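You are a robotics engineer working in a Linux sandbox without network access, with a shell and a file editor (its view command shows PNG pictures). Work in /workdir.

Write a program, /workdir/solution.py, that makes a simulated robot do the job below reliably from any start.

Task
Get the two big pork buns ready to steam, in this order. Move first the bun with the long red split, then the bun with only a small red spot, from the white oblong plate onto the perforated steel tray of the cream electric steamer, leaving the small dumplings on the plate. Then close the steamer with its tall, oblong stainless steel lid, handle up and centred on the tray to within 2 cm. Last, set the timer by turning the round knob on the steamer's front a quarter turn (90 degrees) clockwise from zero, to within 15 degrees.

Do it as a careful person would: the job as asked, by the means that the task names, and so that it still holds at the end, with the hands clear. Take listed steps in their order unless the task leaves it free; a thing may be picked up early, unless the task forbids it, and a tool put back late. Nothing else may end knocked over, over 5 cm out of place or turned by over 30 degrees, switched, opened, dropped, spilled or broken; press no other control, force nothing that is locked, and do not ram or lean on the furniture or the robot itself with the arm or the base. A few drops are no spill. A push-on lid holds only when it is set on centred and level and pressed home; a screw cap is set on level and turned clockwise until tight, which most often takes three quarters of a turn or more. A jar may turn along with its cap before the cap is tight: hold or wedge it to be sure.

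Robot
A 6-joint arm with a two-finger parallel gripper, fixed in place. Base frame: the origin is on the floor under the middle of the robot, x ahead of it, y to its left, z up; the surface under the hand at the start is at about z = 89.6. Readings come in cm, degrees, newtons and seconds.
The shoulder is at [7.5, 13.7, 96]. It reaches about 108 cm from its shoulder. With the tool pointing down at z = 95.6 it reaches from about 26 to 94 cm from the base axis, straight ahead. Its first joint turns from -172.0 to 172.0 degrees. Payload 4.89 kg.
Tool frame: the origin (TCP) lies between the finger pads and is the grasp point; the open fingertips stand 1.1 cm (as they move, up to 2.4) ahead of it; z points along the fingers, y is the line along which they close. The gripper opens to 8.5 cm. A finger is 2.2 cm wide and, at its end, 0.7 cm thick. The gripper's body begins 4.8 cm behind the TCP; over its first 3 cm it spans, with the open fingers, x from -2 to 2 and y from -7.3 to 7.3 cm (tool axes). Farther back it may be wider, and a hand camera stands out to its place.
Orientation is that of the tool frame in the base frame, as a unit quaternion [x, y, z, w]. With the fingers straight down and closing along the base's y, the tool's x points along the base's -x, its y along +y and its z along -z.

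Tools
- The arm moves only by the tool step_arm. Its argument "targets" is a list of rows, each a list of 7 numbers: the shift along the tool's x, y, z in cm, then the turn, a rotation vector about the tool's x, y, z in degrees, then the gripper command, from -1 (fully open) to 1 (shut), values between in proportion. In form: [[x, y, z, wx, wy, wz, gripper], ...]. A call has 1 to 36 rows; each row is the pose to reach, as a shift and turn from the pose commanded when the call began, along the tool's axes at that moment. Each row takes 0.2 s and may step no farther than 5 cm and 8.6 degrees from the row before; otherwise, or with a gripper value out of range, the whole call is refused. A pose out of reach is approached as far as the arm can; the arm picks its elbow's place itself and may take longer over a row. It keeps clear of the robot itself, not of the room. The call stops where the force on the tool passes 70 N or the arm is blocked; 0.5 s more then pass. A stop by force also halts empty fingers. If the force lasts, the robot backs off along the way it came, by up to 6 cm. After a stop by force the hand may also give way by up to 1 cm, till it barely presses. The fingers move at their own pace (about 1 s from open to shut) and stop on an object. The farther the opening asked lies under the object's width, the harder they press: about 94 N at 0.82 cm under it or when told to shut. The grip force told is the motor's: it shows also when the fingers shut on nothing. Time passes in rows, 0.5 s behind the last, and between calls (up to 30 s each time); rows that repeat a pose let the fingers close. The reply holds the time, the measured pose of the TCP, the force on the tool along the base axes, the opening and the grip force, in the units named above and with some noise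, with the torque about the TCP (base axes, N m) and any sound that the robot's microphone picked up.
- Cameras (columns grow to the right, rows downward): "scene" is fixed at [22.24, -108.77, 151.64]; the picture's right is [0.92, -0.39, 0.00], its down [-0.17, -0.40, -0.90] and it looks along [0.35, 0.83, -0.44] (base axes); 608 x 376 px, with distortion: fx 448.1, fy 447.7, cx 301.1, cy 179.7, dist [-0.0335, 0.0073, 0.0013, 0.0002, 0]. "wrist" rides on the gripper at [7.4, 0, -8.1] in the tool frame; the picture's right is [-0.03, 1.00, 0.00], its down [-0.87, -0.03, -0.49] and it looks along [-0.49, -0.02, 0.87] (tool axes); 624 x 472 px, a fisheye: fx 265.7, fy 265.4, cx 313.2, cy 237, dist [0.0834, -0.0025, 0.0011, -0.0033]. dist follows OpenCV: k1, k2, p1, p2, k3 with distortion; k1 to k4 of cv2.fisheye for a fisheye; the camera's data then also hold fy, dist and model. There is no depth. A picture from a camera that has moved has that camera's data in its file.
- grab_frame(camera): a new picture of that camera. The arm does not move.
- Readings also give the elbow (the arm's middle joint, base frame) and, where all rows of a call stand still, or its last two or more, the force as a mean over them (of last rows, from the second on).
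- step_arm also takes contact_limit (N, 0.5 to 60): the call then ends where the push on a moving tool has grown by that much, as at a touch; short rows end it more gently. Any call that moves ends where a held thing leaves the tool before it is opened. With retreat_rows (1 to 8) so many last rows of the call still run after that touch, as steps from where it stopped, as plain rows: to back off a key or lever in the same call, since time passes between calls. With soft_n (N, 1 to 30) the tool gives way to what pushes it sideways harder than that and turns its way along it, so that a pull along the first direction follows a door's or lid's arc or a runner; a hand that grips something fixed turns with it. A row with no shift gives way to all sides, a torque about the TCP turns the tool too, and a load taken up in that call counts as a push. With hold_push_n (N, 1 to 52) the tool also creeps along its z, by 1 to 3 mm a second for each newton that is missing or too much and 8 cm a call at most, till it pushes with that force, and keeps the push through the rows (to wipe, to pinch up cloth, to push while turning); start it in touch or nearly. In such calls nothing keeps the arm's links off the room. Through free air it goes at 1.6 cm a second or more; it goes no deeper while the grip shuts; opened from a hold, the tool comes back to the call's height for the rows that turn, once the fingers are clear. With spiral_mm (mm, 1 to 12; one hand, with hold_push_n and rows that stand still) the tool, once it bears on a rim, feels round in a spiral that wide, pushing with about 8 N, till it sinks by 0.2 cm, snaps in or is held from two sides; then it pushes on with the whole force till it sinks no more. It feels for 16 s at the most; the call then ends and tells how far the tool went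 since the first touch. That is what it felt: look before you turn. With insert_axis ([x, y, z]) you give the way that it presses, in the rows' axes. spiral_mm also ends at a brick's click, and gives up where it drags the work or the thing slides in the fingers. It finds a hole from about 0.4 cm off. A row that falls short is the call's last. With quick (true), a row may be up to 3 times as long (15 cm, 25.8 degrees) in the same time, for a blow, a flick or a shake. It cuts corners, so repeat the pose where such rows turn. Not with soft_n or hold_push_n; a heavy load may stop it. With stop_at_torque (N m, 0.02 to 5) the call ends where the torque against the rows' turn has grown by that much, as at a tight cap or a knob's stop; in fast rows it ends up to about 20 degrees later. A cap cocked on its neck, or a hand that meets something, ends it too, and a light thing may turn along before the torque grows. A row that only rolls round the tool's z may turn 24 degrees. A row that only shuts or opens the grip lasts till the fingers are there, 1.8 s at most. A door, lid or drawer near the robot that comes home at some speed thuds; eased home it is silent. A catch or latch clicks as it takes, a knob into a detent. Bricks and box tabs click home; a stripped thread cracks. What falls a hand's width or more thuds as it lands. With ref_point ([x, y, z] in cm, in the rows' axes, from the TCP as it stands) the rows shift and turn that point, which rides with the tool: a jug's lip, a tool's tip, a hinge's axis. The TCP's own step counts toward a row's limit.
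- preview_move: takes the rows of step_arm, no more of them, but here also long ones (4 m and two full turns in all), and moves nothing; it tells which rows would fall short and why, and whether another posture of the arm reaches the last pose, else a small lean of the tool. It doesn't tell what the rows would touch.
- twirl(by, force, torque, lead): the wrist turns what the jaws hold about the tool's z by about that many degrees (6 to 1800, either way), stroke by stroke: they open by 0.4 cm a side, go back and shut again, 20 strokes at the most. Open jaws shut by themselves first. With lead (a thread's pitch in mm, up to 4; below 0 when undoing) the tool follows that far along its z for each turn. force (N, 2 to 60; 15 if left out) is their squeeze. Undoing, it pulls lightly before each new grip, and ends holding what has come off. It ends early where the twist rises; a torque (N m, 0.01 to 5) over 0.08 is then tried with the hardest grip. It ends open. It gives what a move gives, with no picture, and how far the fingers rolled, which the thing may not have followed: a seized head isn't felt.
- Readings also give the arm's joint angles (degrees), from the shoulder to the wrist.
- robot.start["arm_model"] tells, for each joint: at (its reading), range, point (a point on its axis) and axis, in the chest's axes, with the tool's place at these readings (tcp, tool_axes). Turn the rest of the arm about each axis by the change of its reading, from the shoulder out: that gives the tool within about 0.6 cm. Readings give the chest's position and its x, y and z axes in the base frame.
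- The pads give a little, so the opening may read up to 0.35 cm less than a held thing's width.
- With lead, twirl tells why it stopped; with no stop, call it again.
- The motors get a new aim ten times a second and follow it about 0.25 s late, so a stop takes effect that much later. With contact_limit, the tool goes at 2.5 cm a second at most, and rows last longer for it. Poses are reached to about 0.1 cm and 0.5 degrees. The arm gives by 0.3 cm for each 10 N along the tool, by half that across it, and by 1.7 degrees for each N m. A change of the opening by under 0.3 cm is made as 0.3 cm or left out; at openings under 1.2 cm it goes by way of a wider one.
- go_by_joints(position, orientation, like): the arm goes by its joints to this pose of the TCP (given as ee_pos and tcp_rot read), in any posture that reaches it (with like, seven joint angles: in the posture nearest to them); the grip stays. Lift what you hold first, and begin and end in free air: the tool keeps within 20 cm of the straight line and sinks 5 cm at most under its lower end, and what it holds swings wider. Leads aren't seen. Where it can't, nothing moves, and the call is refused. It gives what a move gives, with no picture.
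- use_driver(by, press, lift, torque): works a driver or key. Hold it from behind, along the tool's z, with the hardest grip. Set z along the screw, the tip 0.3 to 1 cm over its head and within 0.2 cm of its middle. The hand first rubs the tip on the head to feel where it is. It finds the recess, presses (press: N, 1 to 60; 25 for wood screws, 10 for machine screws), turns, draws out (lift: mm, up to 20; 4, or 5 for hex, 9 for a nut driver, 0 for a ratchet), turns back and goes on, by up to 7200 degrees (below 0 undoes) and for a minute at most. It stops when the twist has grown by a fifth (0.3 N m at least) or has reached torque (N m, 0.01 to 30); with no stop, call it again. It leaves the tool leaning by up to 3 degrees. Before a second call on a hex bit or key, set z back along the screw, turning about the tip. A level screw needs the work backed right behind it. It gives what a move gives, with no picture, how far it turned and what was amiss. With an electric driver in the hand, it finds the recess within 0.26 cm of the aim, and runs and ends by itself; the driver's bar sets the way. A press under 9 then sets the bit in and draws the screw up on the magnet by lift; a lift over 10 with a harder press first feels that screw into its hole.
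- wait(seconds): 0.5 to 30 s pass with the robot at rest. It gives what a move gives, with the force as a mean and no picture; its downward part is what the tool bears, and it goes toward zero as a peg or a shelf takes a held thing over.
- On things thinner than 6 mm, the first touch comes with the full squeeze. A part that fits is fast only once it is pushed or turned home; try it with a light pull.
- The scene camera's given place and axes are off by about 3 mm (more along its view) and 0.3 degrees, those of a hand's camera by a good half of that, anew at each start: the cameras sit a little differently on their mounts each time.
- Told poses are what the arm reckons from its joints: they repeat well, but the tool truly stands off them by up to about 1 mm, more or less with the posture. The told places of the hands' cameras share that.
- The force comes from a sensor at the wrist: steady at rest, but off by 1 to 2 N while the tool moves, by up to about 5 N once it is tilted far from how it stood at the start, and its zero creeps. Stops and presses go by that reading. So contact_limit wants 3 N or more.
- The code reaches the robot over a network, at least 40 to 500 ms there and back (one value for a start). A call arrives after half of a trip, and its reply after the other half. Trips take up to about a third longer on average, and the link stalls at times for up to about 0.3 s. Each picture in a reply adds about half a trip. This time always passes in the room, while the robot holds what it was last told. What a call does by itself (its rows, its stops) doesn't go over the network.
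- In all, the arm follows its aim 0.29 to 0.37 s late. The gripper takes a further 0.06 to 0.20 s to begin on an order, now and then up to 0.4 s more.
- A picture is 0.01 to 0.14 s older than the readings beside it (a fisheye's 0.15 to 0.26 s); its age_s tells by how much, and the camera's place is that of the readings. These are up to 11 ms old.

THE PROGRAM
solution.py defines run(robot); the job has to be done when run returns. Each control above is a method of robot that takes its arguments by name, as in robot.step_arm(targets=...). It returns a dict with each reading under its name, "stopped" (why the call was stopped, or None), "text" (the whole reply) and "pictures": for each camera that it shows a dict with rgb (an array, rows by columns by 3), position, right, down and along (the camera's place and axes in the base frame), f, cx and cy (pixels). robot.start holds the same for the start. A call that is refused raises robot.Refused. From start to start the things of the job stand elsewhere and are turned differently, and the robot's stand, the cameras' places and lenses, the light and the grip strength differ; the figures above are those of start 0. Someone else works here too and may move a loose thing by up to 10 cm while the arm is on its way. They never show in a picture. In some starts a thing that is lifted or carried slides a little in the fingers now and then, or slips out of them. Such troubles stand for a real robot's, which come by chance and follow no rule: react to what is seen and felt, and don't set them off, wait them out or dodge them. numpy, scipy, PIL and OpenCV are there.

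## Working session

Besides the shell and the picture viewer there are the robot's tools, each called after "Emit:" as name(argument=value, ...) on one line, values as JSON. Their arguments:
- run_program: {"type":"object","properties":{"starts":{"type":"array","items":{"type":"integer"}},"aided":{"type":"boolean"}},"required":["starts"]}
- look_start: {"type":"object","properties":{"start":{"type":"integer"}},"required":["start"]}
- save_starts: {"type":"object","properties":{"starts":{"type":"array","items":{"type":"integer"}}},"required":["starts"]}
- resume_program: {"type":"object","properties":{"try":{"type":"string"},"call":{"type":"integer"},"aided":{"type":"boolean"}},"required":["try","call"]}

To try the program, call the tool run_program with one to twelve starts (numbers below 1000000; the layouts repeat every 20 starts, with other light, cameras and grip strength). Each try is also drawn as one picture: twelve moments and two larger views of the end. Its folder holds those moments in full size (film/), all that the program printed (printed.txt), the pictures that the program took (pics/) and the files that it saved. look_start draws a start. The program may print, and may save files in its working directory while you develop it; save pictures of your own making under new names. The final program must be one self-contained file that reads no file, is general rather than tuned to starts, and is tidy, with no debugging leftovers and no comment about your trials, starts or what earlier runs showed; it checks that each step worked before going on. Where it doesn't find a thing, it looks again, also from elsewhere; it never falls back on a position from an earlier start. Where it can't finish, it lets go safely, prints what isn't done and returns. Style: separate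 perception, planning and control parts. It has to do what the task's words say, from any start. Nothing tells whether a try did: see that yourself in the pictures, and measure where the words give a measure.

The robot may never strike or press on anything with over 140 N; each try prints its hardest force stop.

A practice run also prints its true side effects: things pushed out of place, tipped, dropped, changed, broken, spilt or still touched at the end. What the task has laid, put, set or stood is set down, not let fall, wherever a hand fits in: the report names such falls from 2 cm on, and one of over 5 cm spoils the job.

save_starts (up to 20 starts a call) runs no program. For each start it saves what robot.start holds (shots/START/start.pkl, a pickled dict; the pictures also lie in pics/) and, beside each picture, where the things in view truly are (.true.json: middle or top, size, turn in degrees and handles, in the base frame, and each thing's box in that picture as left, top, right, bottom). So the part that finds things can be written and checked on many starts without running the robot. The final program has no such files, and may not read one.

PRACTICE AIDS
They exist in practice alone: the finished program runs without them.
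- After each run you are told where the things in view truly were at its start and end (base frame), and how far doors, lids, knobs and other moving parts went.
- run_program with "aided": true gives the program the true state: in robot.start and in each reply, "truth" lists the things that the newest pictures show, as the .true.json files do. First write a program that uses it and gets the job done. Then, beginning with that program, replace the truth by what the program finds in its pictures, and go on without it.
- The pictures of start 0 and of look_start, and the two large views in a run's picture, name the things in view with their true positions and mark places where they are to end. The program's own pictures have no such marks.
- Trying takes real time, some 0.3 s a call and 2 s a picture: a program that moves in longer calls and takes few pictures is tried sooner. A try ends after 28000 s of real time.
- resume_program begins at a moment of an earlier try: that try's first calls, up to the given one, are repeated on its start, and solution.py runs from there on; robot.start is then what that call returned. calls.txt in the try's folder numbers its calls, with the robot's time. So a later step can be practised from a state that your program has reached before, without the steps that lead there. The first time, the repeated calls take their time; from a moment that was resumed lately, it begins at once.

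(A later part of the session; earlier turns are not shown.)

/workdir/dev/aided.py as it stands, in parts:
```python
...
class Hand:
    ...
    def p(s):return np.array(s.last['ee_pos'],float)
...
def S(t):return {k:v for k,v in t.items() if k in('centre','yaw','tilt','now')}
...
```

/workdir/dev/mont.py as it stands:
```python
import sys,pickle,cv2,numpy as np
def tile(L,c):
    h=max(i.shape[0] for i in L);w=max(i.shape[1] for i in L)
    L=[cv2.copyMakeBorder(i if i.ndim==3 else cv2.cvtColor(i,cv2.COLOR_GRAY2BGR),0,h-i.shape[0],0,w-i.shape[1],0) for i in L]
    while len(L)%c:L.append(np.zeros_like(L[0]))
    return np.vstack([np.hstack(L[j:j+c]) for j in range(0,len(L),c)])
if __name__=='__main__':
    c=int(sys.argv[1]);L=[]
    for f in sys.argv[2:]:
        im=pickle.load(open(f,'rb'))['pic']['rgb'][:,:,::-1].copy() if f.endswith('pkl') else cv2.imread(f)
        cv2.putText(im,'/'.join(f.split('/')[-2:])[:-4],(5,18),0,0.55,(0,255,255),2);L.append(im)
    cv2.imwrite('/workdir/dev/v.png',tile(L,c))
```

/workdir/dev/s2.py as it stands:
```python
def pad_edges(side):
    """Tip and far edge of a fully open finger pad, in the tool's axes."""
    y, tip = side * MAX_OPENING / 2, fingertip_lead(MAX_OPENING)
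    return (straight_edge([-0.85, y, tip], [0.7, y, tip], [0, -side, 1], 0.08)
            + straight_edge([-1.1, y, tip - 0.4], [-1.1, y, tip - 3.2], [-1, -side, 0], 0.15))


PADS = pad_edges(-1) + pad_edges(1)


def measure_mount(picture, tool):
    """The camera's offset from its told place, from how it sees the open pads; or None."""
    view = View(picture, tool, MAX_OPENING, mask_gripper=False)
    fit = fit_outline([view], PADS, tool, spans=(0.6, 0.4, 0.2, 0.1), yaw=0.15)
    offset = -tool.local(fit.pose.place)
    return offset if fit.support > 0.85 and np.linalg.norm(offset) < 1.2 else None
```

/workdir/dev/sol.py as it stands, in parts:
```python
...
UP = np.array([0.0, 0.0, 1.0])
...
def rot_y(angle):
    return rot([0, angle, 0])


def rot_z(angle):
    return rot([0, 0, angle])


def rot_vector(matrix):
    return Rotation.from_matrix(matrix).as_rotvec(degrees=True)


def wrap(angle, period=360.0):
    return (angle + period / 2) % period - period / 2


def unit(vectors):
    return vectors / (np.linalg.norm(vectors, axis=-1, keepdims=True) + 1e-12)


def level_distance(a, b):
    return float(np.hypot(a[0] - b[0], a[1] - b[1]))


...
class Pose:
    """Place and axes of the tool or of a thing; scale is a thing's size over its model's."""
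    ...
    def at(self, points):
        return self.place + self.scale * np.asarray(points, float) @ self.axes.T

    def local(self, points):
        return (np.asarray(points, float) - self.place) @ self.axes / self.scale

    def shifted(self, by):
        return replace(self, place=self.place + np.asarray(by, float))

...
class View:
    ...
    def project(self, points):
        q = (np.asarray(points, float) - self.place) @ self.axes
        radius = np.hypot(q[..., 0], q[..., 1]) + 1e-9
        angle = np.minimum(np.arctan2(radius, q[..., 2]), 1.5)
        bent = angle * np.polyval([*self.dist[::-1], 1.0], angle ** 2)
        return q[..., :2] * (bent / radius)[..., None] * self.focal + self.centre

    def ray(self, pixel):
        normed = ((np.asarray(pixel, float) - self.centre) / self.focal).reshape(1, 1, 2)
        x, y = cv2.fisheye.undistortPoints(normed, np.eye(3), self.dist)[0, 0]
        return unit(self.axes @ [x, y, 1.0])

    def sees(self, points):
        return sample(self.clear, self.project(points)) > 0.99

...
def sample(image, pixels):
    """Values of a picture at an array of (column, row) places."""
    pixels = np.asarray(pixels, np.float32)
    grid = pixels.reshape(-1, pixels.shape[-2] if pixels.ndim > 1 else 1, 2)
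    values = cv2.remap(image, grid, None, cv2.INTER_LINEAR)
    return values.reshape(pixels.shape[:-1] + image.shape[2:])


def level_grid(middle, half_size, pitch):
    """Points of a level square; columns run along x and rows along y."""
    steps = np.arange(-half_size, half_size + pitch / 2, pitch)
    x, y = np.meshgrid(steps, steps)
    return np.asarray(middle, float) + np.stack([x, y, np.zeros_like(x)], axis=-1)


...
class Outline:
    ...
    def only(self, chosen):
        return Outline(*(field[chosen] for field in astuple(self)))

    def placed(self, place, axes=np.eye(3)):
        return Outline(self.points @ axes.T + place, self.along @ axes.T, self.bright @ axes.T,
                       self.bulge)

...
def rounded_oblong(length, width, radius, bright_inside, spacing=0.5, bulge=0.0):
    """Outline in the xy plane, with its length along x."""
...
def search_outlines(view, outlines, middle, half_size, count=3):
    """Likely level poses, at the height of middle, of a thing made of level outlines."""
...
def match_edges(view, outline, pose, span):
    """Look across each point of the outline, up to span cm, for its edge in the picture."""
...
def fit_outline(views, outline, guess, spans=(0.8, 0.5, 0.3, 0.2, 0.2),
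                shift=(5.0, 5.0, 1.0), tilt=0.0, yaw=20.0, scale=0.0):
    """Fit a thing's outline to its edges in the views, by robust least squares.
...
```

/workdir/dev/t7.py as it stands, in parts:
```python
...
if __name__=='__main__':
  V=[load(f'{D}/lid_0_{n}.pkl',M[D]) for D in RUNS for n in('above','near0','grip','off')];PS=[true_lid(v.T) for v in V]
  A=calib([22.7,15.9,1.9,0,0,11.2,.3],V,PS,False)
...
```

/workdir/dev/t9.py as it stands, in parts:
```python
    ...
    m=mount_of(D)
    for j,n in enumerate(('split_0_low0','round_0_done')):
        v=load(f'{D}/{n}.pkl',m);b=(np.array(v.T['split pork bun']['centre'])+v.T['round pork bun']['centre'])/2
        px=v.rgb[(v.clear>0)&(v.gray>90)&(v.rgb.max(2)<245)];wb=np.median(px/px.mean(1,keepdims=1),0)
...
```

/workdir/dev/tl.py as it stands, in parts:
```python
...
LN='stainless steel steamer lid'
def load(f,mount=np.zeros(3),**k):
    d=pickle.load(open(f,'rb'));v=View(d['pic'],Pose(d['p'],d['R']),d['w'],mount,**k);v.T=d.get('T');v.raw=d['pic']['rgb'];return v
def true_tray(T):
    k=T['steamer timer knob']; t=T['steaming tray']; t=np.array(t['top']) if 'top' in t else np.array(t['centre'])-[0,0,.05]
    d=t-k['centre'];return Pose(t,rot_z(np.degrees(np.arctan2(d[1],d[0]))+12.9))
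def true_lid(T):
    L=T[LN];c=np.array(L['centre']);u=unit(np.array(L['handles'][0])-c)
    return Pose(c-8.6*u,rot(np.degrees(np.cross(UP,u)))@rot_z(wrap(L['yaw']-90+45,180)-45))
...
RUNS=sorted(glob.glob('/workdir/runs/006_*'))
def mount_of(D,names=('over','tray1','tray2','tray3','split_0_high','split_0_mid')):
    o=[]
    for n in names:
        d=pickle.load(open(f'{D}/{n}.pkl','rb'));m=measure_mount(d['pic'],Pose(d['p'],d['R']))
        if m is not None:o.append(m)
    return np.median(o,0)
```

View /workdir/dev/v.png

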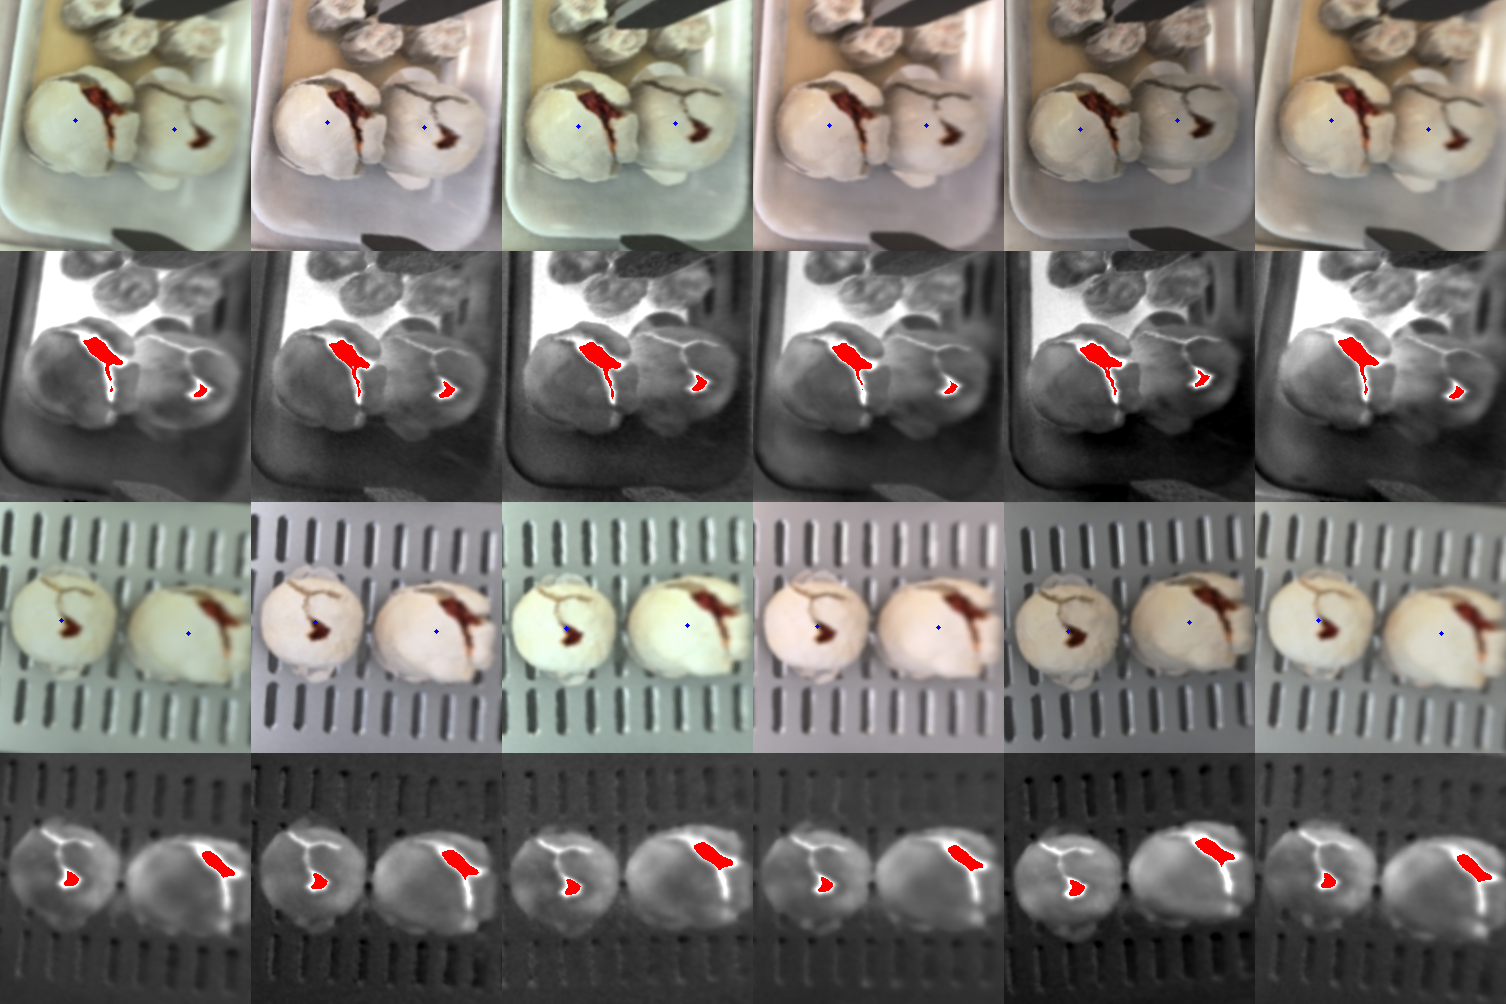

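```bash
cd /workdir/dev
cat >> s2.py <<'E'
# ======================================================================================
# Perception: the steamer
# ======================================================================================

# The steamer's frame: origin in the middle of the tray's top, x from the front to the back.
STEAMER_HEIGHT = 12.7
TRAY = rounded_oblong(25.2, 17.25, 2.35, True).placed([0, 0, 0.15])
PANEL_AXES = np.array([[0, 0, -1], [-1, 0, 0], [0, 1, 0]], float)
PANEL = (rounded_oblong(5.9, 2.5, 0.2, False, 0.2).placed([-14.94, -3.33, -4.32], PANEL_AXES)
         + rounded_oblong(2.8, 1.82, 0.9, False, 0.2).placed([-15.07, -5.06, -7.31], PANEL_AXES))
KNOB_FACE = np.array([-16.9, 3.64, -5.35])
KNOB_WIDTH = 3.1
POINTER_AT_ZERO = -135.0


def best_fit(view, outline, guesses, least_support, **limits):
    fits = [fit_outline([view], outline, guess, **limits) for guess in guesses]
    best = max(fits, key=lambda fit: fit.support)
    return best.pose if best.support >= least_support else None


def find_steamer(view, middle, half_size):
    """Search around middle for the tray; the steamer's front is the end toward the robot."""
    return best_fit(view, TRAY, search_outlines(view, [TRAY], middle, half_size), 0.8)


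def measure_steamer(views, guess):
    """Pose and size of the steamer from close views of its tray; or None."""
    fit = fit_outline(views, TRAY, guess, spans=(1.5, 0.8, 0.5, 0.3, 0.2), scale=0.03)
    if abs(fit.pose.scale - 1) < 0.015:
        fit = fit_outline(views, TRAY, replace(fit.pose, scale=1.0))
    return fit.pose if fit.support > 0.7 else None


def track_steamer(view, steamer):
    """The steamer's pose if it still stands there, else where it has been moved; or None."""
    fit = fit_outline([view], TRAY, steamer, shift=(5, 5, 0))
    if fit.support > 0.6 and level_distance(fit.pose.place, steamer.place) < 0.3:
        return steamer
    guesses = [replace(guess, scale=steamer.scale)
               for guess in search_outlines(view, [TRAY], steamer.place, 14)]
    return best_fit(view, TRAY, guesses, 0.75, shift=(5, 5, 0))


def measure_panel(views, steamer):
    """The steamer's pose refined by the display and start button beside the knob; or None."""
    fit = fit_outline(views, PANEL, steamer, spans=(1.2, 0.6, 0.3, 0.2, 0.2),
                      shift=(1, 1, 0.1), yaw=0)
    return fit.pose if fit.support > 0.7 else None


def read_timer(view, steamer):
    """The knob's clockwise turn from zero, by the red pointer on its face; or None."""
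    grid = level_grid([0, 0, 0], 1.5, 0.04)
    face = grid[..., :2]
    colour = np.log(sample(view.rgb, view.project(steamer.at(KNOB_FACE + grid @ PANEL_AXES.T))) + 8)
    on_face = np.linalg.norm(face, axis=2) < 1.45
    redness = colour[..., 0] - colour[..., 1]
    redness = (redness - np.median(redness[on_face])) * on_face
    if redness.max() < 0.07:
        return None
    _, labels = cv2.connectedComponents((redness > 0.4 * redness.max()).astype(np.uint8))
    pointer = labels == labels.flat[redness.argmax()]
    if pointer.sum() < 20:
        return None
    middle = np.average(face[pointer], axis=0, weights=redness[pointer])
    spreads, directions = np.linalg.eigh(np.cov(face[pointer].T, aweights=redness[pointer]))
    if spreads[1] < 2 * spreads[0]:
        return None
    right, up = directions[:, 1] * np.sign(directions[:, 1] @ middle)
    return float(wrap(np.degrees(np.arctan2(right, up))) - POINTER_AT_ZERO)


# ======================================================================================
# Perception: the lid
# ======================================================================================

# The lid's frame: origin in the middle of its foot, x along its length; the handle runs along y.
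LID_HANDLE = np.array([0.0, 0.0, 16.8])
LID_SEAT = np.array([0.0, 0.0, -1.0])
GASKET = (rounded_oblong(23.13, 16.46, 2.07, True, bulge=0.54).placed([0, 0, 10.94])
          + rounded_oblong(24.47, 17.59, 2.59, False, bulge=-0.46).placed([0, 0, 11.24]))
LID_FROM_AFAR = [rounded_oblong(22.0, 15.4, 1.5, True).placed([0, 0, 10.9]),
                 rounded_oblong(26.4, 18.6, 3.0, False).placed([0, 0, 10.0]),
                 rounded_oblong(2.3, 9.6, 0.5, True).placed([0, 0, 16.9])]


def find_lid(view, middle, half_size):
    """Search for the lid, standing handle up around middle; or None."""
    guesses = search_outlines(view, LID_FROM_AFAR, middle, half_size)
    return best_fit(view, GASKET, guesses, 0.62, tilt=1.0)


def measure_lid(views, guess, scale=0.0):
    """Pose of the lid from close views; or None."""
    fit = fit_outline(views, GASKET, guess, spans=(0.8, 0.5, 0.4, 0.3, 0.2, 0.2), tilt=3.0,
                      scale=scale)
    return fit.pose if fit.support > 0.62 else None


class HeldLid:
    """Follows the lid in the fingers, against a view taken while it still stood."""

    def __init__(self, view, lid):
        match = match_edges(view, GASKET, lid, 0.2)
        misses = match.misses(lid)
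        slopes = (match.misses(lid, 0.01 * GASKET.bright) - misses) / 0.01
        points = match.points - (misses / np.maximum(slopes, 1.0))[:, None] * GASKET.bright
        seen = replace(GASKET, points=points - LID_HANDLE, bulge=0 * GASKET.bulge)
        self.outline = seen.only(match.weights > 0.2)
        self._remember(view.tool, replace(lid, place=lid.at(LID_HANDLE)))

    def _remember(self, tool, handle):
        self.in_tool = Pose(tool.local(handle.place), tool.axes.T @ handle.axes, handle.scale)

    def _handle(self, tool):
        return Pose(tool.at(self.in_tool.place), tool.axes @ self.in_tool.axes, self.in_tool.scale)

    def update(self, view):
        """Measure anew how the lid hangs; tells whether it was recognised."""
        handle = self._handle(view.tool)
        guesses = [replace(handle.shifted(slide * view.tool.axes[:, 2]),
                           axes=handle.axes @ rot_y(swing))
                   for swing in (0, -5, 5) for slide in (0, 1)]
        found = best_fit(view, self.outline, guesses, 0.6, shift=(0.01, 1, 1), tilt=5.0, yaw=2.0)
        if found is not None:
            self._remember(view.tool, found)
        return found is not None

    def pose(self, tool):
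        handle = self._handle(tool)
        return replace(handle, place=handle.at(-LID_HANDLE))

    def tool_for(self, lid):
        """The tool's pose that brings the lid's foot to this pose."""
        axes = lid.axes @ self.in_tool.axes.T
        handle = replace(lid, scale=self.in_tool.scale).at(LID_HANDLE)
        return Pose(handle - axes @ self.in_tool.place, axes)


# ======================================================================================
# Perception: the buns
# ======================================================================================

BUN_RADII = np.array([2.8, 2.8, 2.05])
BUN_CENTRE_HEIGHT = 1.6
MARK_HEIGHT = 1.7


@dataclass(frozen=True)
class Bun:
    """A bun's middle and the length of its red mark (0 if that isn't seen)."""
    centre: np.ndarray
    mark: float


def colour_maps(view):
    """Brightness, yellowness and redness of each pixel, free of the camera's colour cast."""
    light = view.rgb[(view.clear > 0) & (view.gray > 60) & (view.rgb.max(axis=2) < 245)]
    cast = np.median(light / light.mean(axis=1, keepdims=True), axis=0) if len(light) else 1.0
    red, green, blue = np.moveaxis(np.log(view.rgb / cast + 8), 2, 0)
    return np.dstack([(red + green) / 2, (red + green) / 2 - blue, red - green]).astype(np.float32)


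def doughness(colours):
    """1 for the cream colour of a bun, falling to 0 for white, grey and the brown paper."""
    return np.interp(colours[..., 1], [0.02, 0.08, 0.3, 0.42], [0, 1, 1, 0])


def red_marks(view, colours, height):
    """Place and length of each small red patch, taken to lie at this height."""
    red = (colours[..., 2] > 0.27) & (colours[..., 1] > 0.15) & (view.clear > 0)
    count, labels = cv2.connectedComponents(red.astype(np.uint8))
    marks = []
    for label in range(1, count):
        rows, columns = np.nonzero(labels == label)
        if len(rows) < 6 or colours[rows, columns, 2].max() < 0.38:
            continue
        rays = view.rays(np.stack([columns, rows], axis=1))
        if rays[:, 2].max() > -0.3:
            continue
        points = view.place + rays * ((height - view.place[2]) / rays[:, 2])[:, None]
        length = 4 * np.sqrt(np.linalg.eigvalsh(np.cov(points.T))[-1])
        if 0.5 < length < 7:
            marks.append((points.mean(axis=0), float(length)))
    return sorted(marks, key=lambda mark: -mark[1])


def bun_likeness(view, colours, centres):
    """For each centre: how well a round, cream-coloured body with a clear rim shows there."""
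    sight = (view.place - centres) / BUN_RADII
    distance = np.linalg.norm(sight, axis=1)[:, None, None]
    sideways = unit(np.cross(sight, [1.0, 0.1, 0.0]))
    upward = unit(np.cross(sight, sideways))
    angles = np.linspace(0, 2 * np.pi, 32, endpoint=False)[:, None]
    ring = np.cos(angles) * sideways[:, None] + np.sin(angles) * upward[:, None]

    def on_ring(share):
        offsets = sight[:, None] / distance ** 2 + share * np.sqrt(1 - distance ** -2) * ring
        pixels = view.project(centres[:, None] + offsets * BUN_RADII)
        return sample(colours, pixels), sample(view.clear, pixels)

    (core, core_seen), (inner, _), (outer, seen) = on_ring(0.55), on_ring(0.88), on_ring(1.1)
    darker = np.clip((inner[..., 0] - outer[..., 0]) / 0.25, 0, None)
    rim = np.tanh(np.hypot(darker, (inner[..., 1] - outer[..., 1]) / 0.1))
    body = (doughness(core) * core_seen + doughness(inner) * seen) / 2
    return ((rim * seen).mean(axis=1) + body.mean(axis=1)) / 2


def fit_bun(sightings, guess, reach, heights=(0.0,)):
    """Best centre of a bun within reach of the guess, and its likeness, from (view, colours)."""
    centre, heights = np.asarray(guess, float), np.asarray(heights)
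    for half_size, pitch in ((reach, 0.3), (0.4, 0.1)):
        level = level_grid(centre, half_size, pitch).reshape(-1, 3)
        level = level[np.linalg.norm(level - centre, axis=1) <= half_size]
        centres = np.concatenate([level + height * UP for height in heights])
        scores = np.mean([bun_likeness(view, colours, centres) for view, colours in sightings], 0)
        weights = np.exp((scores - scores.max()) / 0.01)
        centre = centres[scores.argmax()] if half_size == reach else weights @ centres / weights.sum()
        heights = heights / 4
    return centre, float(scores.max())


def find_buns(view, height):
    """The buns that show a red mark, with their middles taken to lie at this height."""
    colours = colour_maps(view)
    buns = []
    for place, length in red_marks(view, colours, height + MARK_HEIGHT):
        if any(level_distance(place, bun.centre) < BUN_RADII[0] for bun in buns):
            continue
        centre, likeness = fit_bun([(view, colours)], place - MARK_HEIGHT * UP, 2.4)
        if likeness > 0.55 and all(level_distance(centre, bun.centre) > 4 for bun in buns):
            buns.append(Bun(centre, length))
    return buns


E
python3 - <<'E'
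s=open('s1.py').read()
a=s.index('    def ray(self');b=s.index('    def sees')
s=s[:a]+'''    def rays(self, pixels):
        normed = ((np.asarray(pixels, float) - self.centre) / self.focal).reshape(-1, 1, 2)
        flat = cv2.fisheye.undistortPoints(normed, np.eye(3), self.dist)[:, 0]
        return unit(np.column_stack([flat, np.ones(len(flat))]) @ self.axes.T)

'''+s[b:]
open('s1.py','w').write(s)
E
cat > t10.py <<'E'
from tl import *
M={D:mount_of(D) for D in RUNS}
for n in('over','split_0_high','split_0_mid','split_0_low0','round_0_high','round_0_mid','round_0_low0','split_0_done','round_0_done'):
    R={0:[],1:[]};cnt=[]
    for D in RUNS:
        v=load(f'{D}/{n}.pkl',M[D]);tt=true_tray(v.T)
        z=tt.place[2]+(1.6 if 'done' in n else -12.7+2.25)
        B=find_buns(v,z);cnt.append(len(B))
        for k,N in enumerate(('split pork bun','round pork bun')):
            c=np.array(v.T[N]['centre'])
            for b in B:
                if np.linalg.norm(b.centre-c)<3:R[k].append([*(b.centre-c)@tt.axes,b.mark,bun_likeness(v,colour_maps(v),b.centre[None])[0]])
    print(n,cnt,*[f'\n     {len(r)} {np.mean(r,0)} {np.std(r,0)}' for r in R.values() if r])
for D in RUNS:
    v=load(f'{D}/lid_0_over.pkl',M[D]);t=true_lid(v.T);t0=time.time()
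    G=search_outlines(v,LID_FROM_AFAR,[45,-40,t.place[2]],45);print([round(fit_outline([v],GASKET,g,tilt=1).support,2) for g in G],end=' ')
    l=find_lid(v,[45,-40,t.place[2]],45);print(l and l.place-t.place,end=' ')
    l=measure_lid([load(f'{D}/lid_0_{n}.pkl',M[D]) for n in('above','near0')],l,.03);print(l.at(LID_HANDLE)-t.at(LID_HANDLE),round(l.scale,3),round(l.tilt,2))
    if abs(wrap(l.yaw+90))>90:l=replace(l,axes=l.axes@rot_z(180))
    v=load(f'{D}/lid_0_grip.pkl',M[D]);l=fit_outline([v],GASKET,Pose(t.place,rot_z(l.yaw)),shift=(1,1,0)).pose;H=HeldLid(v,l)
    for n in('front','hover','seat'):
        v=load(f'{D}/lid_0_{n}.pkl',M[D]);ok=H.update(v);p=H.pose(v.tool);print('   ',int(ok),p.at([0,0,8.6])-v.T[LN]['centre'],round(p.tilt,1),v.T[LN]['tilt'],end='')
    V=[load(f'{D}/{n}.pkl',M[D]) for n in('k9','k5','kroll','kroll2','kend')];tt=true_tray(V[0].T);s=measure_panel(V[:2],tt.shifted([.3,.5,0]))
    print('\n   ',s.place-tt.place,np.array([read_timer(v,s) for v in V],float))
E
python3 t10.py
```

```text
over [1, 2, 1, 1, 1, 1] 
     3 [ 0.14 -0.69 -0.    2.17  0.77] [0.24 0.09 0.07 0.16 0.03] 
     1 [-1.58 -1.6   0.15  0.83  0.73] [0. 0. 0. 0. 0.]
split_0_high [2, 2, 2, 1, 2, 2] 
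     6 [ 0.03 -0.49  0.02  2.33  0.76] [0.18 0.26 0.05 0.15 0.03] 
     5 [-1.   -1.02  0.15  0.83  0.76] [0.76 0.51 0.   0.1  0.01]
split_0_mid [2, 2, 2, 2, 2, 2] 
     2 [-0.01 -0.52  0.05  3.09  0.75] [0.08 0.04 0.   0.01 0.  ] 
     6 [-0.18 -1.06  0.15  0.95  0.76] [0.48 0.55 0.   0.07 0.02]
split_0_low0 [2, 2, 2, 2, 2, 1] 
     5 [-0.21 -1.26  0.01  3.26  0.74] [0.15 1.24 0.05 0.08 0.01] 
     5 [-1.72 -1.37  0.15  1.01  0.74] [0.3  0.07 0.   0.04 0.04]
round_0_high [1, 1, 1, 1, 1, 1] 
     6 [-0.13 -0.53  0.1   0.9   0.75] [0.12 0.12 0.   0.05 0.03]
round_0_mid [1, 1, 1, 1, 1, 1] 
     6 [-0.28 -1.48  0.12  0.99  0.71] [0.57 0.22 0.05 0.05 0.03]
round_0_low0 [1, 1, 1, 1, 1, 1] 
     6 [-0.83 -0.73  0.12  1.1   0.7 ] [0.5  0.41 0.05 0.03 0.03]
split_0_done [1, 2, 2, 2, 2, 2] 
     6 [-0.6  -0.01 -0.05  2.85  0.82] [0.12 0.07 0.   0.28 0.03]
round_0_done [2, 2, 2, 2, 2, 2] 
     6 [-0.55 -0.01 -0.05  2.87  0.83] [0.11 0.09 0.   0.25 0.02] 
     6 [-0.18 -0.23  0.1   1.02  0.86] [0.11 0.06 0.05 0.05 0.04]
[0.97, 0.65, 0.37] [ 0.08 -0.   -0.04] [ 0.14 -0.09 -0.14] 1.006 0.21
    1 [ 0.25 -0.    0.14] 1.9 0    1 [0.26 0.07 0.17] 2.5 1    1 [0.19 0.02 0.18] 2.0 0
    [-0.03 -0.03  0.01] [-1.54 -2.    0.75 90.02 92.35]
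[0.97, 0.32, 0.33] [-0.23  0.09  0.07] [ 0.05  0.06 -0.17] 1.007 0.3
    1 [-0.01  0.09 -0.06] 0.5 0    1 [-0.02  0.01  0.04] 1.0 0    1 [-0.12  0.1   0.02] 0.4 0
    [-0.11  0.06 -0.07] [-1.3  -0.28 -0.19 89.89 90.91]
[0.99, 0.51, 0.53] [-0.12 -0.12  0.28] [-0.04 -0.03  0.05] 1.002 0.33
    1 [-0.06 -0.03 -0.04] 0.6 0    1 [-0.05 -0.06  0.08] 1.0 0    1 [-0.06 -0.06  0.1 ] 0.6 0
    [-0.11  0.01  0.04] [-1.81 -1.08  0.68 89.61 92.08]
[1.0, 0.56, 0.47] [ 0.08 -0.27  0.08] [ 0.07 -0.11 -0.01] 1.002 0.52
    1 [0.24 0.02 0.03] 2.1 1    1 [0.26 0.04 0.1 ] 2.1 0    1 [0.15 0.08 0.12] 2.0 0
    [-0.07  0.2   0.01] [ 0.29 -1.4  -0.95 87.84 91.14]
[0.95, 0.55, 0.62] [ 0.22 -0.12 -0.06] [ 0.09 -0.12 -0.24] 1.013 0.27
    1 [ 0.13 -0.06  0.08] 5.3 5    1 [ 0.21 -0.03  0.18] 7.2 6    1 [ 0.19 -0.07  0.37] 5.8 4
    [-0.    0.06  0.13] [-0.95 -1.05 -0.26 88.87 90.22]
[0.88, 0.61, 0.44] [ 0.2  -0.17  0.13] [ 0.15 -0.07  0.02] 1.005 0.31
    1 [ 0.04  0.06 -0.06] 0.6 1    1 [0.   0.06 0.03] 0.9 1    1 [-0.04  0.12  0.11] 0.5 0
    [ 0.02 -0.04  0.08] [-1.02  0.39  0.01 90.4  92.22]
```

```bash
cd /workdir/dev; cat > t11.py <<'E'
from tl import *
import sol
M={D:mount_of(D) for D in RUNS}
def rimfield(c,eL,eY):
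    J=0
    for k,e,s in((0,eL,.6),(1,eY,1.2)):
        gy,gx=np.gradient(cv2.GaussianBlur(c[...,k],(0,0),s)/e);J=J+np.dstack([gx*gx-gy*gy,2*gx*gy,gx*gx+gy*gy])
    return (J[...,:2]/(J[...,2:]+1)).astype(np.float32)
def feats(view,colours,fields,centres,RAD):
    sight=(view.place-centres)/RAD;distance=np.linalg.norm(sight,axis=1)[:,None,None]
    sideways=unit(np.cross(sight,[1.,.1,0]));upward=unit(np.cross(sight,sideways))
    an=np.linspace(0,2*np.pi,48,endpoint=False)[:,None];ring=np.cos(an)*sideways[:,None]+np.sin(an)*upward[:,None]
    mid=view.project(centres)[:,None];arm=view.project(centres[:,None]+(sight[:,None]/distance**2+np.sqrt(1-distance**-2)*ring)*RAD)-mid
    t=unit(np.roll(arm,1,1)-np.roll(arm,-1,1));n2=np.stack([t[...,1]**2-t[...,0]**2,-2*t[...,0]*t[...,1]],-1)
    seen=sample(view.clear,mid+arm);F=[]
    for f in fields:
        r=np.array([(sample(f,mid+s*arm)*n2).sum(-1)*seen for s in(.92,.96,1,1.04,1.08)])
        r=(r+np.roll(r,1,2)+np.roll(r,-1,2))/3
        F+=[r[1:4].mean(0).mean(1),(r*np.array([.75,.93,1,.93,.75])[:,None,None]).max(0).mean(1)]
    C={s:sample(colours,mid+s*arm) for s in(.5,.75,.9,1.12)}
    F+=[(doughness(C[.5])+doughness(C[.9])).mean(1)/2,np.tanh((C[.9][...,0]-C[1.12][...,0])/.15).mean(1),(doughness(C[.9])-doughness(C[1.12])).mean(1),
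        np.tanh((C[.9][...,1]-C[1.12][...,1])/.08).clip(0,1).mean(1)]
    return np.array(F)
X=[]
for n in('split_0_high','split_0_mid','split_0_low0','round_0_high','round_0_mid','round_0_low0','round_0_done'):
    for D in RUNS:
        v=load(f'{D}/{n}.pkl',M[D]);tt=true_tray(v.T);c=colour_maps(v);fs=[rimfield(c,.03,.01),rimfield(c,.015,.005)]
        for k,N in enumerate(('split pork bun','round pork bun')):
            if k==0 and n.startswith('round') and 'done' not in n:continue
            b=np.array(v.T[N]['centre']);g=level_grid(b,3,.15).reshape(-1,3)
            X.append((n,k,(g-b)@tt.axes,[feats(v,c,fs,g,np.array([r,r,2.05])) for r in((2.8,2.95,3.1),(2.55,2.7,2.85))[k]]))
pickle.dump(X,open('X.pkl','wb'))
E
python3 t11.py; cat > t12.py <<'E'
import pickle,numpy as np
np.set_printoptions(precision=2,suppress=True,linewidth=170)
X=pickle.load(open('X.pkl','rb'))
def ev(w,ri):
    o=''
    for k in(0,1):
        E=[];S=[];Mg=[]
        for n,kk,g,F in X:
            if kk!=k:continue
            s=np.array(w)@F[ri];E.append(g[s.argmax(),:2]);S.append(s.max());d=np.linalg.norm(g,axis=1);Mg.append(s[d<.7].max()-s[d>1.1].max())
        E=np.array(E);o+=f' | {E.mean(0)} {E.std(0)} mx{np.linalg.norm(E,axis=1).max():.1f} s{min(S):.2f} mg{min(Mg):.2f}'
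    print(w,ri,o)
for w in([1,0,0,0,0,0,0,0],[0,1,0,0,0,0,0,0],[0,0,0,1,0,0,0,0],[0,1,0,0,.5,.3,0,0],[0,1,0,0,.5,.3,.3,0],[0,0,0,1,.5,.3,.3,0]):
    for ri in range(3):ev(w,ri)
E
python3 t12.py
```

```text
[1, 0, 0, 0, 0, 0, 0, 0] 0  | [-0.32 -0.18] [0.44 0.3 ] mx0.9 s0.41 mg-0.00 | [-0.02  0.11] [0.61 0.34] mx1.3 s0.34 mg-0.02
[1, 0, 0, 0, 0, 0, 0, 0] 1  | [-0.26 -0.05] [0.47 0.25] mx1.1 s0.45 mg0.02 | [0.1  0.05] [0.39 0.31] mx1.1 s0.31 mg-0.00
[1, 0, 0, 0, 0, 0, 0, 0] 2  | [0.05 0.03] [0.17 0.1 ] mx0.5 s0.42 mg0.08 | [0.   0.05] [0.28 0.26] mx1.5 s0.30 mg-0.04
[0, 1, 0, 0, 0, 0, 0, 0] 0  | [-0.29 -0.06] [0.39 0.29] mx1.1 s0.50 mg-0.00 | [-0.05  0.12] [0.57 0.33] mx1.1 s0.42 mg0.01
[0, 1, 0, 0, 0, 0, 0, 0] 1  | [-0.18  0.01] [0.39 0.28] mx0.9 s0.55 mg0.03 | [ 0.02 -0.01] [0.36 0.25] mx1.0 s0.42 mg0.00
[0, 1, 0, 0, 0, 0, 0, 0] 2  | [0.03 0.02] [0.13 0.1 ] mx0.3 s0.61 mg0.09 | [-0.1  -0.03] [0.19 0.15] mx0.5 s0.45 mg0.00
[0, 0, 0, 1, 0, 0, 0, 0] 0  | [-0.3  -0.01] [0.43 0.25] mx1.1 s0.59 mg0.02 | [0.   0.17] [0.54 0.31] mx1.0 s0.54 mg0.01
[0, 0, 0, 1, 0, 0, 0, 0] 1  | [-0.18  0.04] [0.37 0.26] mx0.8 s0.64 mg0.04 | [0.02 0.01] [0.35 0.28] mx1.0 s0.53 mg0.02
[0, 0, 0, 1, 0, 0, 0, 0] 2  | [0.03 0.  ] [0.14 0.1 ] mx0.3 s0.68 mg0.08 | [-0.06 -0.04] [0.2  0.14] mx0.5 s0.54 mg0.01
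[0, 1, 0, 0, 0.5, 0.3, 0, 0] 0  | [ 0.08 -0.34] [0.26 0.14] mx0.8 s1.00 mg0.12 | [ 0.14 -0.04] [0.41 0.26] mx0.8 s0.81 mg0.01
[0, 1, 0, 0, 0.5, 0.3, 0, 0] 1  | [-0.02 -0.15] [0.14 0.13] mx0.5 s1.04 mg0.23 | [-0.02 -0.09] [0.3  0.23] mx0.8 s0.78 mg0.02
[0, 1, 0, 0, 0.5, 0.3, 0, 0] 2  | [-0.01 -0.03] [0.15 0.08] mx0.5 s1.13 mg0.29 | [-0.14 -0.08] [0.21 0.25] mx0.9 s0.79 mg0.04
[0, 1, 0, 0, 0.5, 0.3, 0.3, 0] 0  | [ 0.13 -0.37] [0.23 0.13] mx0.8 s1.03 mg0.16 | [ 0.1 -0. ] [0.42 0.3 ] mx0.8 s0.83 mg0.03
[0, 1, 0, 0, 0.5, 0.3, 0.3, 0] 1  | [ 0.04 -0.18] [0.19 0.13] mx0.6 s1.05 mg0.24 | [ 0.04 -0.08] [0.24 0.17] mx0.8 s0.83 mg0.05
[0, 1, 0, 0, 0.5, 0.3, 0.3, 0] 2  | [ 0.02 -0.05] [0.15 0.08] mx0.3 s1.14 mg0.28 | [-0.09 -0.07] [0.18 0.11] mx0.5 s0.81 mg0.08
[0, 0, 0, 1, 0.5, 0.3, 0.3, 0] 0  | [ 0.14 -0.34] [0.25 0.13] mx0.8 s1.10 mg0.16 | [ 0.13 -0.01] [0.42 0.26] mx0.8 s0.97 mg0.09
[0, 0, 0, 1, 0.5, 0.3, 0.3, 0] 1  | [ 0.08 -0.18] [0.21 0.11] mx0.6 s1.13 mg0.23 | [ 0.07 -0.12] [0.25 0.13] mx0.6 s0.94 mg0.09
[0, 0, 0, 1, 0.5, 0.3, 0.3, 0] 2  | [ 0.02 -0.07] [0.17 0.09] mx0.5 s1.20 mg0.26 | [-0.08 -0.08] [0.17 0.12] mx0.4 s0.88 mg0.10
```

```bash
cd /workdir/dev; python3 - <<'E'
s=open('s2.py').read()
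s=s[:s.index('BUN_RADII =')]+'''BUN_RADII = (2.85, 3.0, 3.15)
BUN_FLATNESS = 0.69
BUN_CENTRE_HEIGHT = 1.6
PLATE_FLOOR = 0.6
MARK_HEIGHT = 1.7
LEAST_LIKENESS = 0.7


@dataclass(frozen=True)
class Bun:
    """A bun's middle and radius, how bun-like it looks and its red mark's length (0: not seen)."""
    centre: np.ndarray
    radius: float
    likeness: float
    mark: float = 0.0


class DoughMap:
    """The colours and rims in a view, free of the camera's colour cast."""

    def __init__(self, view):
        self.view = view
        light = view.rgb[(view.clear > 0) & (view.gray > 60) & (view.rgb.max(axis=2) < 245)]
        cast = np.median(light / light.mean(axis=1, keepdims=True), axis=0) if len(light) else 1.0
        red, green, blue = np.moveaxis(np.log(view.rgb / cast + 8).astype(np.float32), 2, 0)
        self.light = (red + green) / 2
        self.yellow = self.light - blue
        self.red = red - green
        # Dough is more yellow than the plate, the tray and the counter, and less than the paper.
        self.dough = np.interp(self.yellow, [0.02, 0.08, 0.3, 0.42], [0, 1, 1, 0]).astype(np.float32)
        tensor = 0
        for channel, noise, blur in ((self.light, 0.015, 0.6), (self.yellow, 0.005, 1.2)):
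            gy, gx = np.gradient(cv2.GaussianBlur(channel, (0, 0), blur) / noise)
            tensor = tensor + np.dstack([gx * gx - gy * gy, 2 * gx * gy, gx * gx + gy * gy])
        self.rims = (tensor[..., :2] / (tensor[..., 2:] + 1)).astype(np.float32)

    def red_marks(self, height):
        """Place and length of each small red patch, taken to lie at this height; longest first."""
        view = self.view
        red = (self.red > 0.27) & (self.yellow > 0.15) & (view.clear > 0)
        count, labels = cv2.connectedComponents(red.astype(np.uint8))
        marks = []
        for label in range(1, count):
            rows, columns = np.nonzero(labels == label)
            if len(rows) < 5 or self.red[rows, columns].max() < 0.34:
                continue
            rays = view.rays(np.stack([columns, rows], axis=1))
            if rays[:, 2].max() > -0.3:
                continue
            points = view.place + rays * ((height - view.place[2]) / rays[:, 2])[:, None]
            length = 4 * np.sqrt(np.linalg.eigvalsh(np.cov(points.T))[-1])
            if 0.5 < length < 7:
                marks.append((points.mean(axis=0), float(length)))
        return sorted(marks, key=lambda mark: -mark[1])

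    def likeness(self, centres, radius):
        """For each centre: how well a round, cream-coloured body with a clear rim shows there."""
        view, radii = self.view, radius * np.array([1, 1, BUN_FLATNESS])
        sight = ((view.place - centres) / radii)[:, None]
        nearness = 1 / (sight ** 2).sum(axis=2, keepdims=True)
        sideways = unit(np.cross(sight, [1.0, 0.1, 0.0]))
        angles = np.linspace(0, 2 * np.pi, 48, endpoint=False)[:, None]
        ring = np.cos(angles) * sideways + np.sin(angles) * unit(np.cross(sight, sideways))
        contour = (sight * nearness + np.sqrt(np.abs(1 - nearness)) * ring) * radii
        middle = view.project(centres)[:, None]
        spokes = view.project(centres[:, None] + contour) - middle
        tx, ty = np.moveaxis(unit(np.roll(spokes, 1, axis=1) - np.roll(spokes, -1, axis=1)), 2, 0)
        direction = np.stack([ty * ty - tx * tx, -2 * tx * ty], axis=-1)

        def on_ring(image, share):
            return sample(image, middle + share * spokes)

        rim = np.max([cv2.blur((on_ring(self.rims, share) * direction).sum(axis=2), (3, 1))
                      * (1 - 40 * (share - 1) ** 2) for share in (0.92, 0.96, 1, 1.04, 1.08)], axis=0)
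        body = (0.25 * on_ring(self.dough, 0.5) + 0.55 * on_ring(self.dough, 0.9)
                - 0.3 * on_ring(self.dough, 1.12))
        shade = np.tanh((on_ring(self.light, 0.9) - on_ring(self.light, 1.12)) / 0.15)
        seen = on_ring(view.clear, 1.0)
        return ((rim + body + 0.3 * shade) * seen).mean(axis=1) / np.maximum(seen.mean(axis=1), 0.9)


def fit_bun(maps, guess, reach):
    """The best fitting bun within reach of the guess, at its height."""
    def around(middle, half_size, pitch):
        grid = level_grid(middle, half_size, pitch).reshape(-1, 3)
        return grid[np.linalg.norm(grid - middle, axis=1) <= half_size]

    def likeness(centres, radius):
        return np.mean([dough_map.likeness(centres, radius) for dough_map in maps], axis=0)

    centres = around(guess, reach, 0.3)
    centres = around(centres[likeness(centres, BUN_RADII[1]).argmax()], 0.6, 0.12)
    scores = np.array([likeness(centres, radius) for radius in BUN_RADII])
    weights = np.exp((scores - scores.max()) / 0.02)
    weights /= weights.sum()
    return Bun(weights.sum(axis=0) @ centres, float(weights.sum(axis=1) @ BUN_RADII),
               float(scores.max()))


def find_buns(view, height):
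    """The buns that show a red mark, with their middles taken to lie at this height."""
    dough_map = DoughMap(view)
    buns = []
    for place, length in dough_map.red_marks(height + MARK_HEIGHT)[:12]:
        bun = fit_bun([dough_map], place - MARK_HEIGHT * UP, 2.7)
        if bun.likeness > LEAST_LIKENESS and all(level_distance(bun.centre, other.centre) > 4
                                                 for other in buns):
            buns.append(replace(bun, mark=length))
    return buns


'''
open('s2.py','w').write(s)
t=open('t10.py').read().replace("bun_likeness(v,colour_maps(v),b.centre[None])[0]","b.radius,b.likeness")
open('t10.py','w').write(t[:t.index("for D in RUNS:\n    v=load(f'{D}/lid_0_over")].replace("f'\\n     {len(r)}","f' | {len(r)}"))
E
python3 t10.py; cat > t13.py <<'E'
from tl import *
L=[]
for D in RUNS:
    m=mount_of(D);v=load(f'{D}/lid_0_grip.pkl',m);t=true_lid(v.T)
    l=fit_outline([v],GASKET,t,shift=(1,1,0)).pose;H=HeldLid(v,l);o=[]
    for n in('grip','up','front','hover','seat'):
        v=load(f'{D}/lid_0_{n}.pkl',m);ok=H.update(v);p=H.pose(v.tool);t=true_lid(v.T)
        f=fit_outline([v],GASKET,p,tilt=5,spans=(.3,.2,.2)).pose
        g=fit_outline([v],GASKET.placed(-LID_HANDLE),H._handle(v.tool),shift=(.01,1,1),tilt=5,spans=(.3,.2,.2)).pose
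        o.append([rot_vector(rot_z(t.yaw).T@q.axes)[1] for q in(t,p,f,g)])
    print(D[-7:],*np.round(o,1))
E
python3 t13.py
```

```text
over [1, 2, 2, 1, 2, 1]  | 6 [ 0.08 -0.27  0.01  2.17  3.07  1.31] [0.26 0.18 0.06 0.12 0.06 0.11]  | 2 [-0.01 -0.16  0.13  0.76  2.87  1.23] [0.1  0.11 0.02 0.07 0.01 0.08]
split_0_high [2, 2, 2, 2, 2, 2]  | 6 [ 0.04 -0.12  0.02  2.33  3.08  1.38] [0.12 0.1  0.05 0.15 0.04 0.04]  | 6 [-0.16 -0.16  0.15  0.82  2.94  1.21] [0.15 0.06 0.   0.1  0.05 0.06]
split_0_mid [2, 2, 2, 2, 2, 2]  | 6 [ 0.06 -0.11  0.02  3.05  3.13  1.4 ] [0.1  0.05 0.05 0.09 0.02 0.05]  | 6 [-0.05 -0.14  0.15  0.95  2.87  1.2 ] [0.15 0.07 0.   0.07 0.02 0.05]
split_0_low0 [2, 2, 2, 2, 2, 2]  | 6 [ 0.05 -0.04  0.02  3.23  3.13  1.29] [0.1  0.05 0.05 0.1  0.03 0.04]  | 6 [-0.44  0.07  0.15  1.01  2.98  1.05] [0.13 0.09 0.   0.04 0.01 0.07]
round_0_high [1, 1, 1, 1, 1, 1]  | 6 [-0.19 -0.06  0.1   0.9   2.95  1.39] [0.11 0.07 0.   0.05 0.05 0.07]
round_0_mid [1, 1, 1, 1, 1, 1]  | 6 [-0.22 -0.22  0.12  0.99  2.96  1.27] [0.12 0.1  0.05 0.05 0.04 0.08]
round_0_low0 [1, 1, 1, 1, 1, 1]  | 6 [-0.24 -0.08  0.12  1.1   2.9   1.26] [0.11 0.06 0.05 0.03 0.02 0.04]
split_0_done [1, 2, 2, 2, 2, 2]  | 6 [-0.09  0.05 -0.05  2.85  3.15  1.61] [0.13 0.05 0.   0.28 0.   0.06]
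round_0_done [2, 2, 2, 2, 2, 2]  | 6 [-0.05  0.04 -0.05  2.87  3.14  1.61] [0.16 0.05 0.   0.25 0.01 0.06]  | 6 [-0.14 -0.17  0.1   1.02  2.91  1.71] [0.11 0.06 0.05 0.05 0.04 0.06]
start10 [ 0.   0.  -0.3  0. ] [0.1 0.3 0.5 0.4] [ 0.   1.9 -0.2  1.9] [ 0.8  2.4 -1.8  2.4] [-0.1  2.  -2.4  2.2]
start11 [0.  0.  0.4 0. ] [0.  0.3 0.5 0.3] [0.7 0.4 0.5 0.4] [ 0.7  0.6 -0.6  0.7] [ 0.   0.3 -2.6  0.3]
start17 [ 0.   0.   0.5 -0. ] [0.7 0.6 1.4 0.5] [0.  0.5 0.7 0.4] [ 0.7  0.8 -0.2  0.8] [ 0.   0.5 -1.3  0.5]
start19 [ 0.   0.  -0.1  0. ] [0.7 0.6 0.7 0.6] [0.7 2.  0.  1.9] [ 0.7  1.9 -1.8  2. ] [ 0.   2.  -2.6  2.1]
_start2 [0.  0.  0.5 0.2] [ 0.1 -0.3  0.6 -0.2] [4.9 3.5 5.1 3.7] [5.6 3.4 5.9 3.6] [3.5 1.7 0.8 1.7]
_start5 [ 0.  -0.   0.3 -0. ] [0.7 0.8 0.9 0.7] [0.7 0.6 0.  0.5] [ 0.7  0.5 -2.1  0.4] [ 0.   0.4 -3.1  0.4]
```

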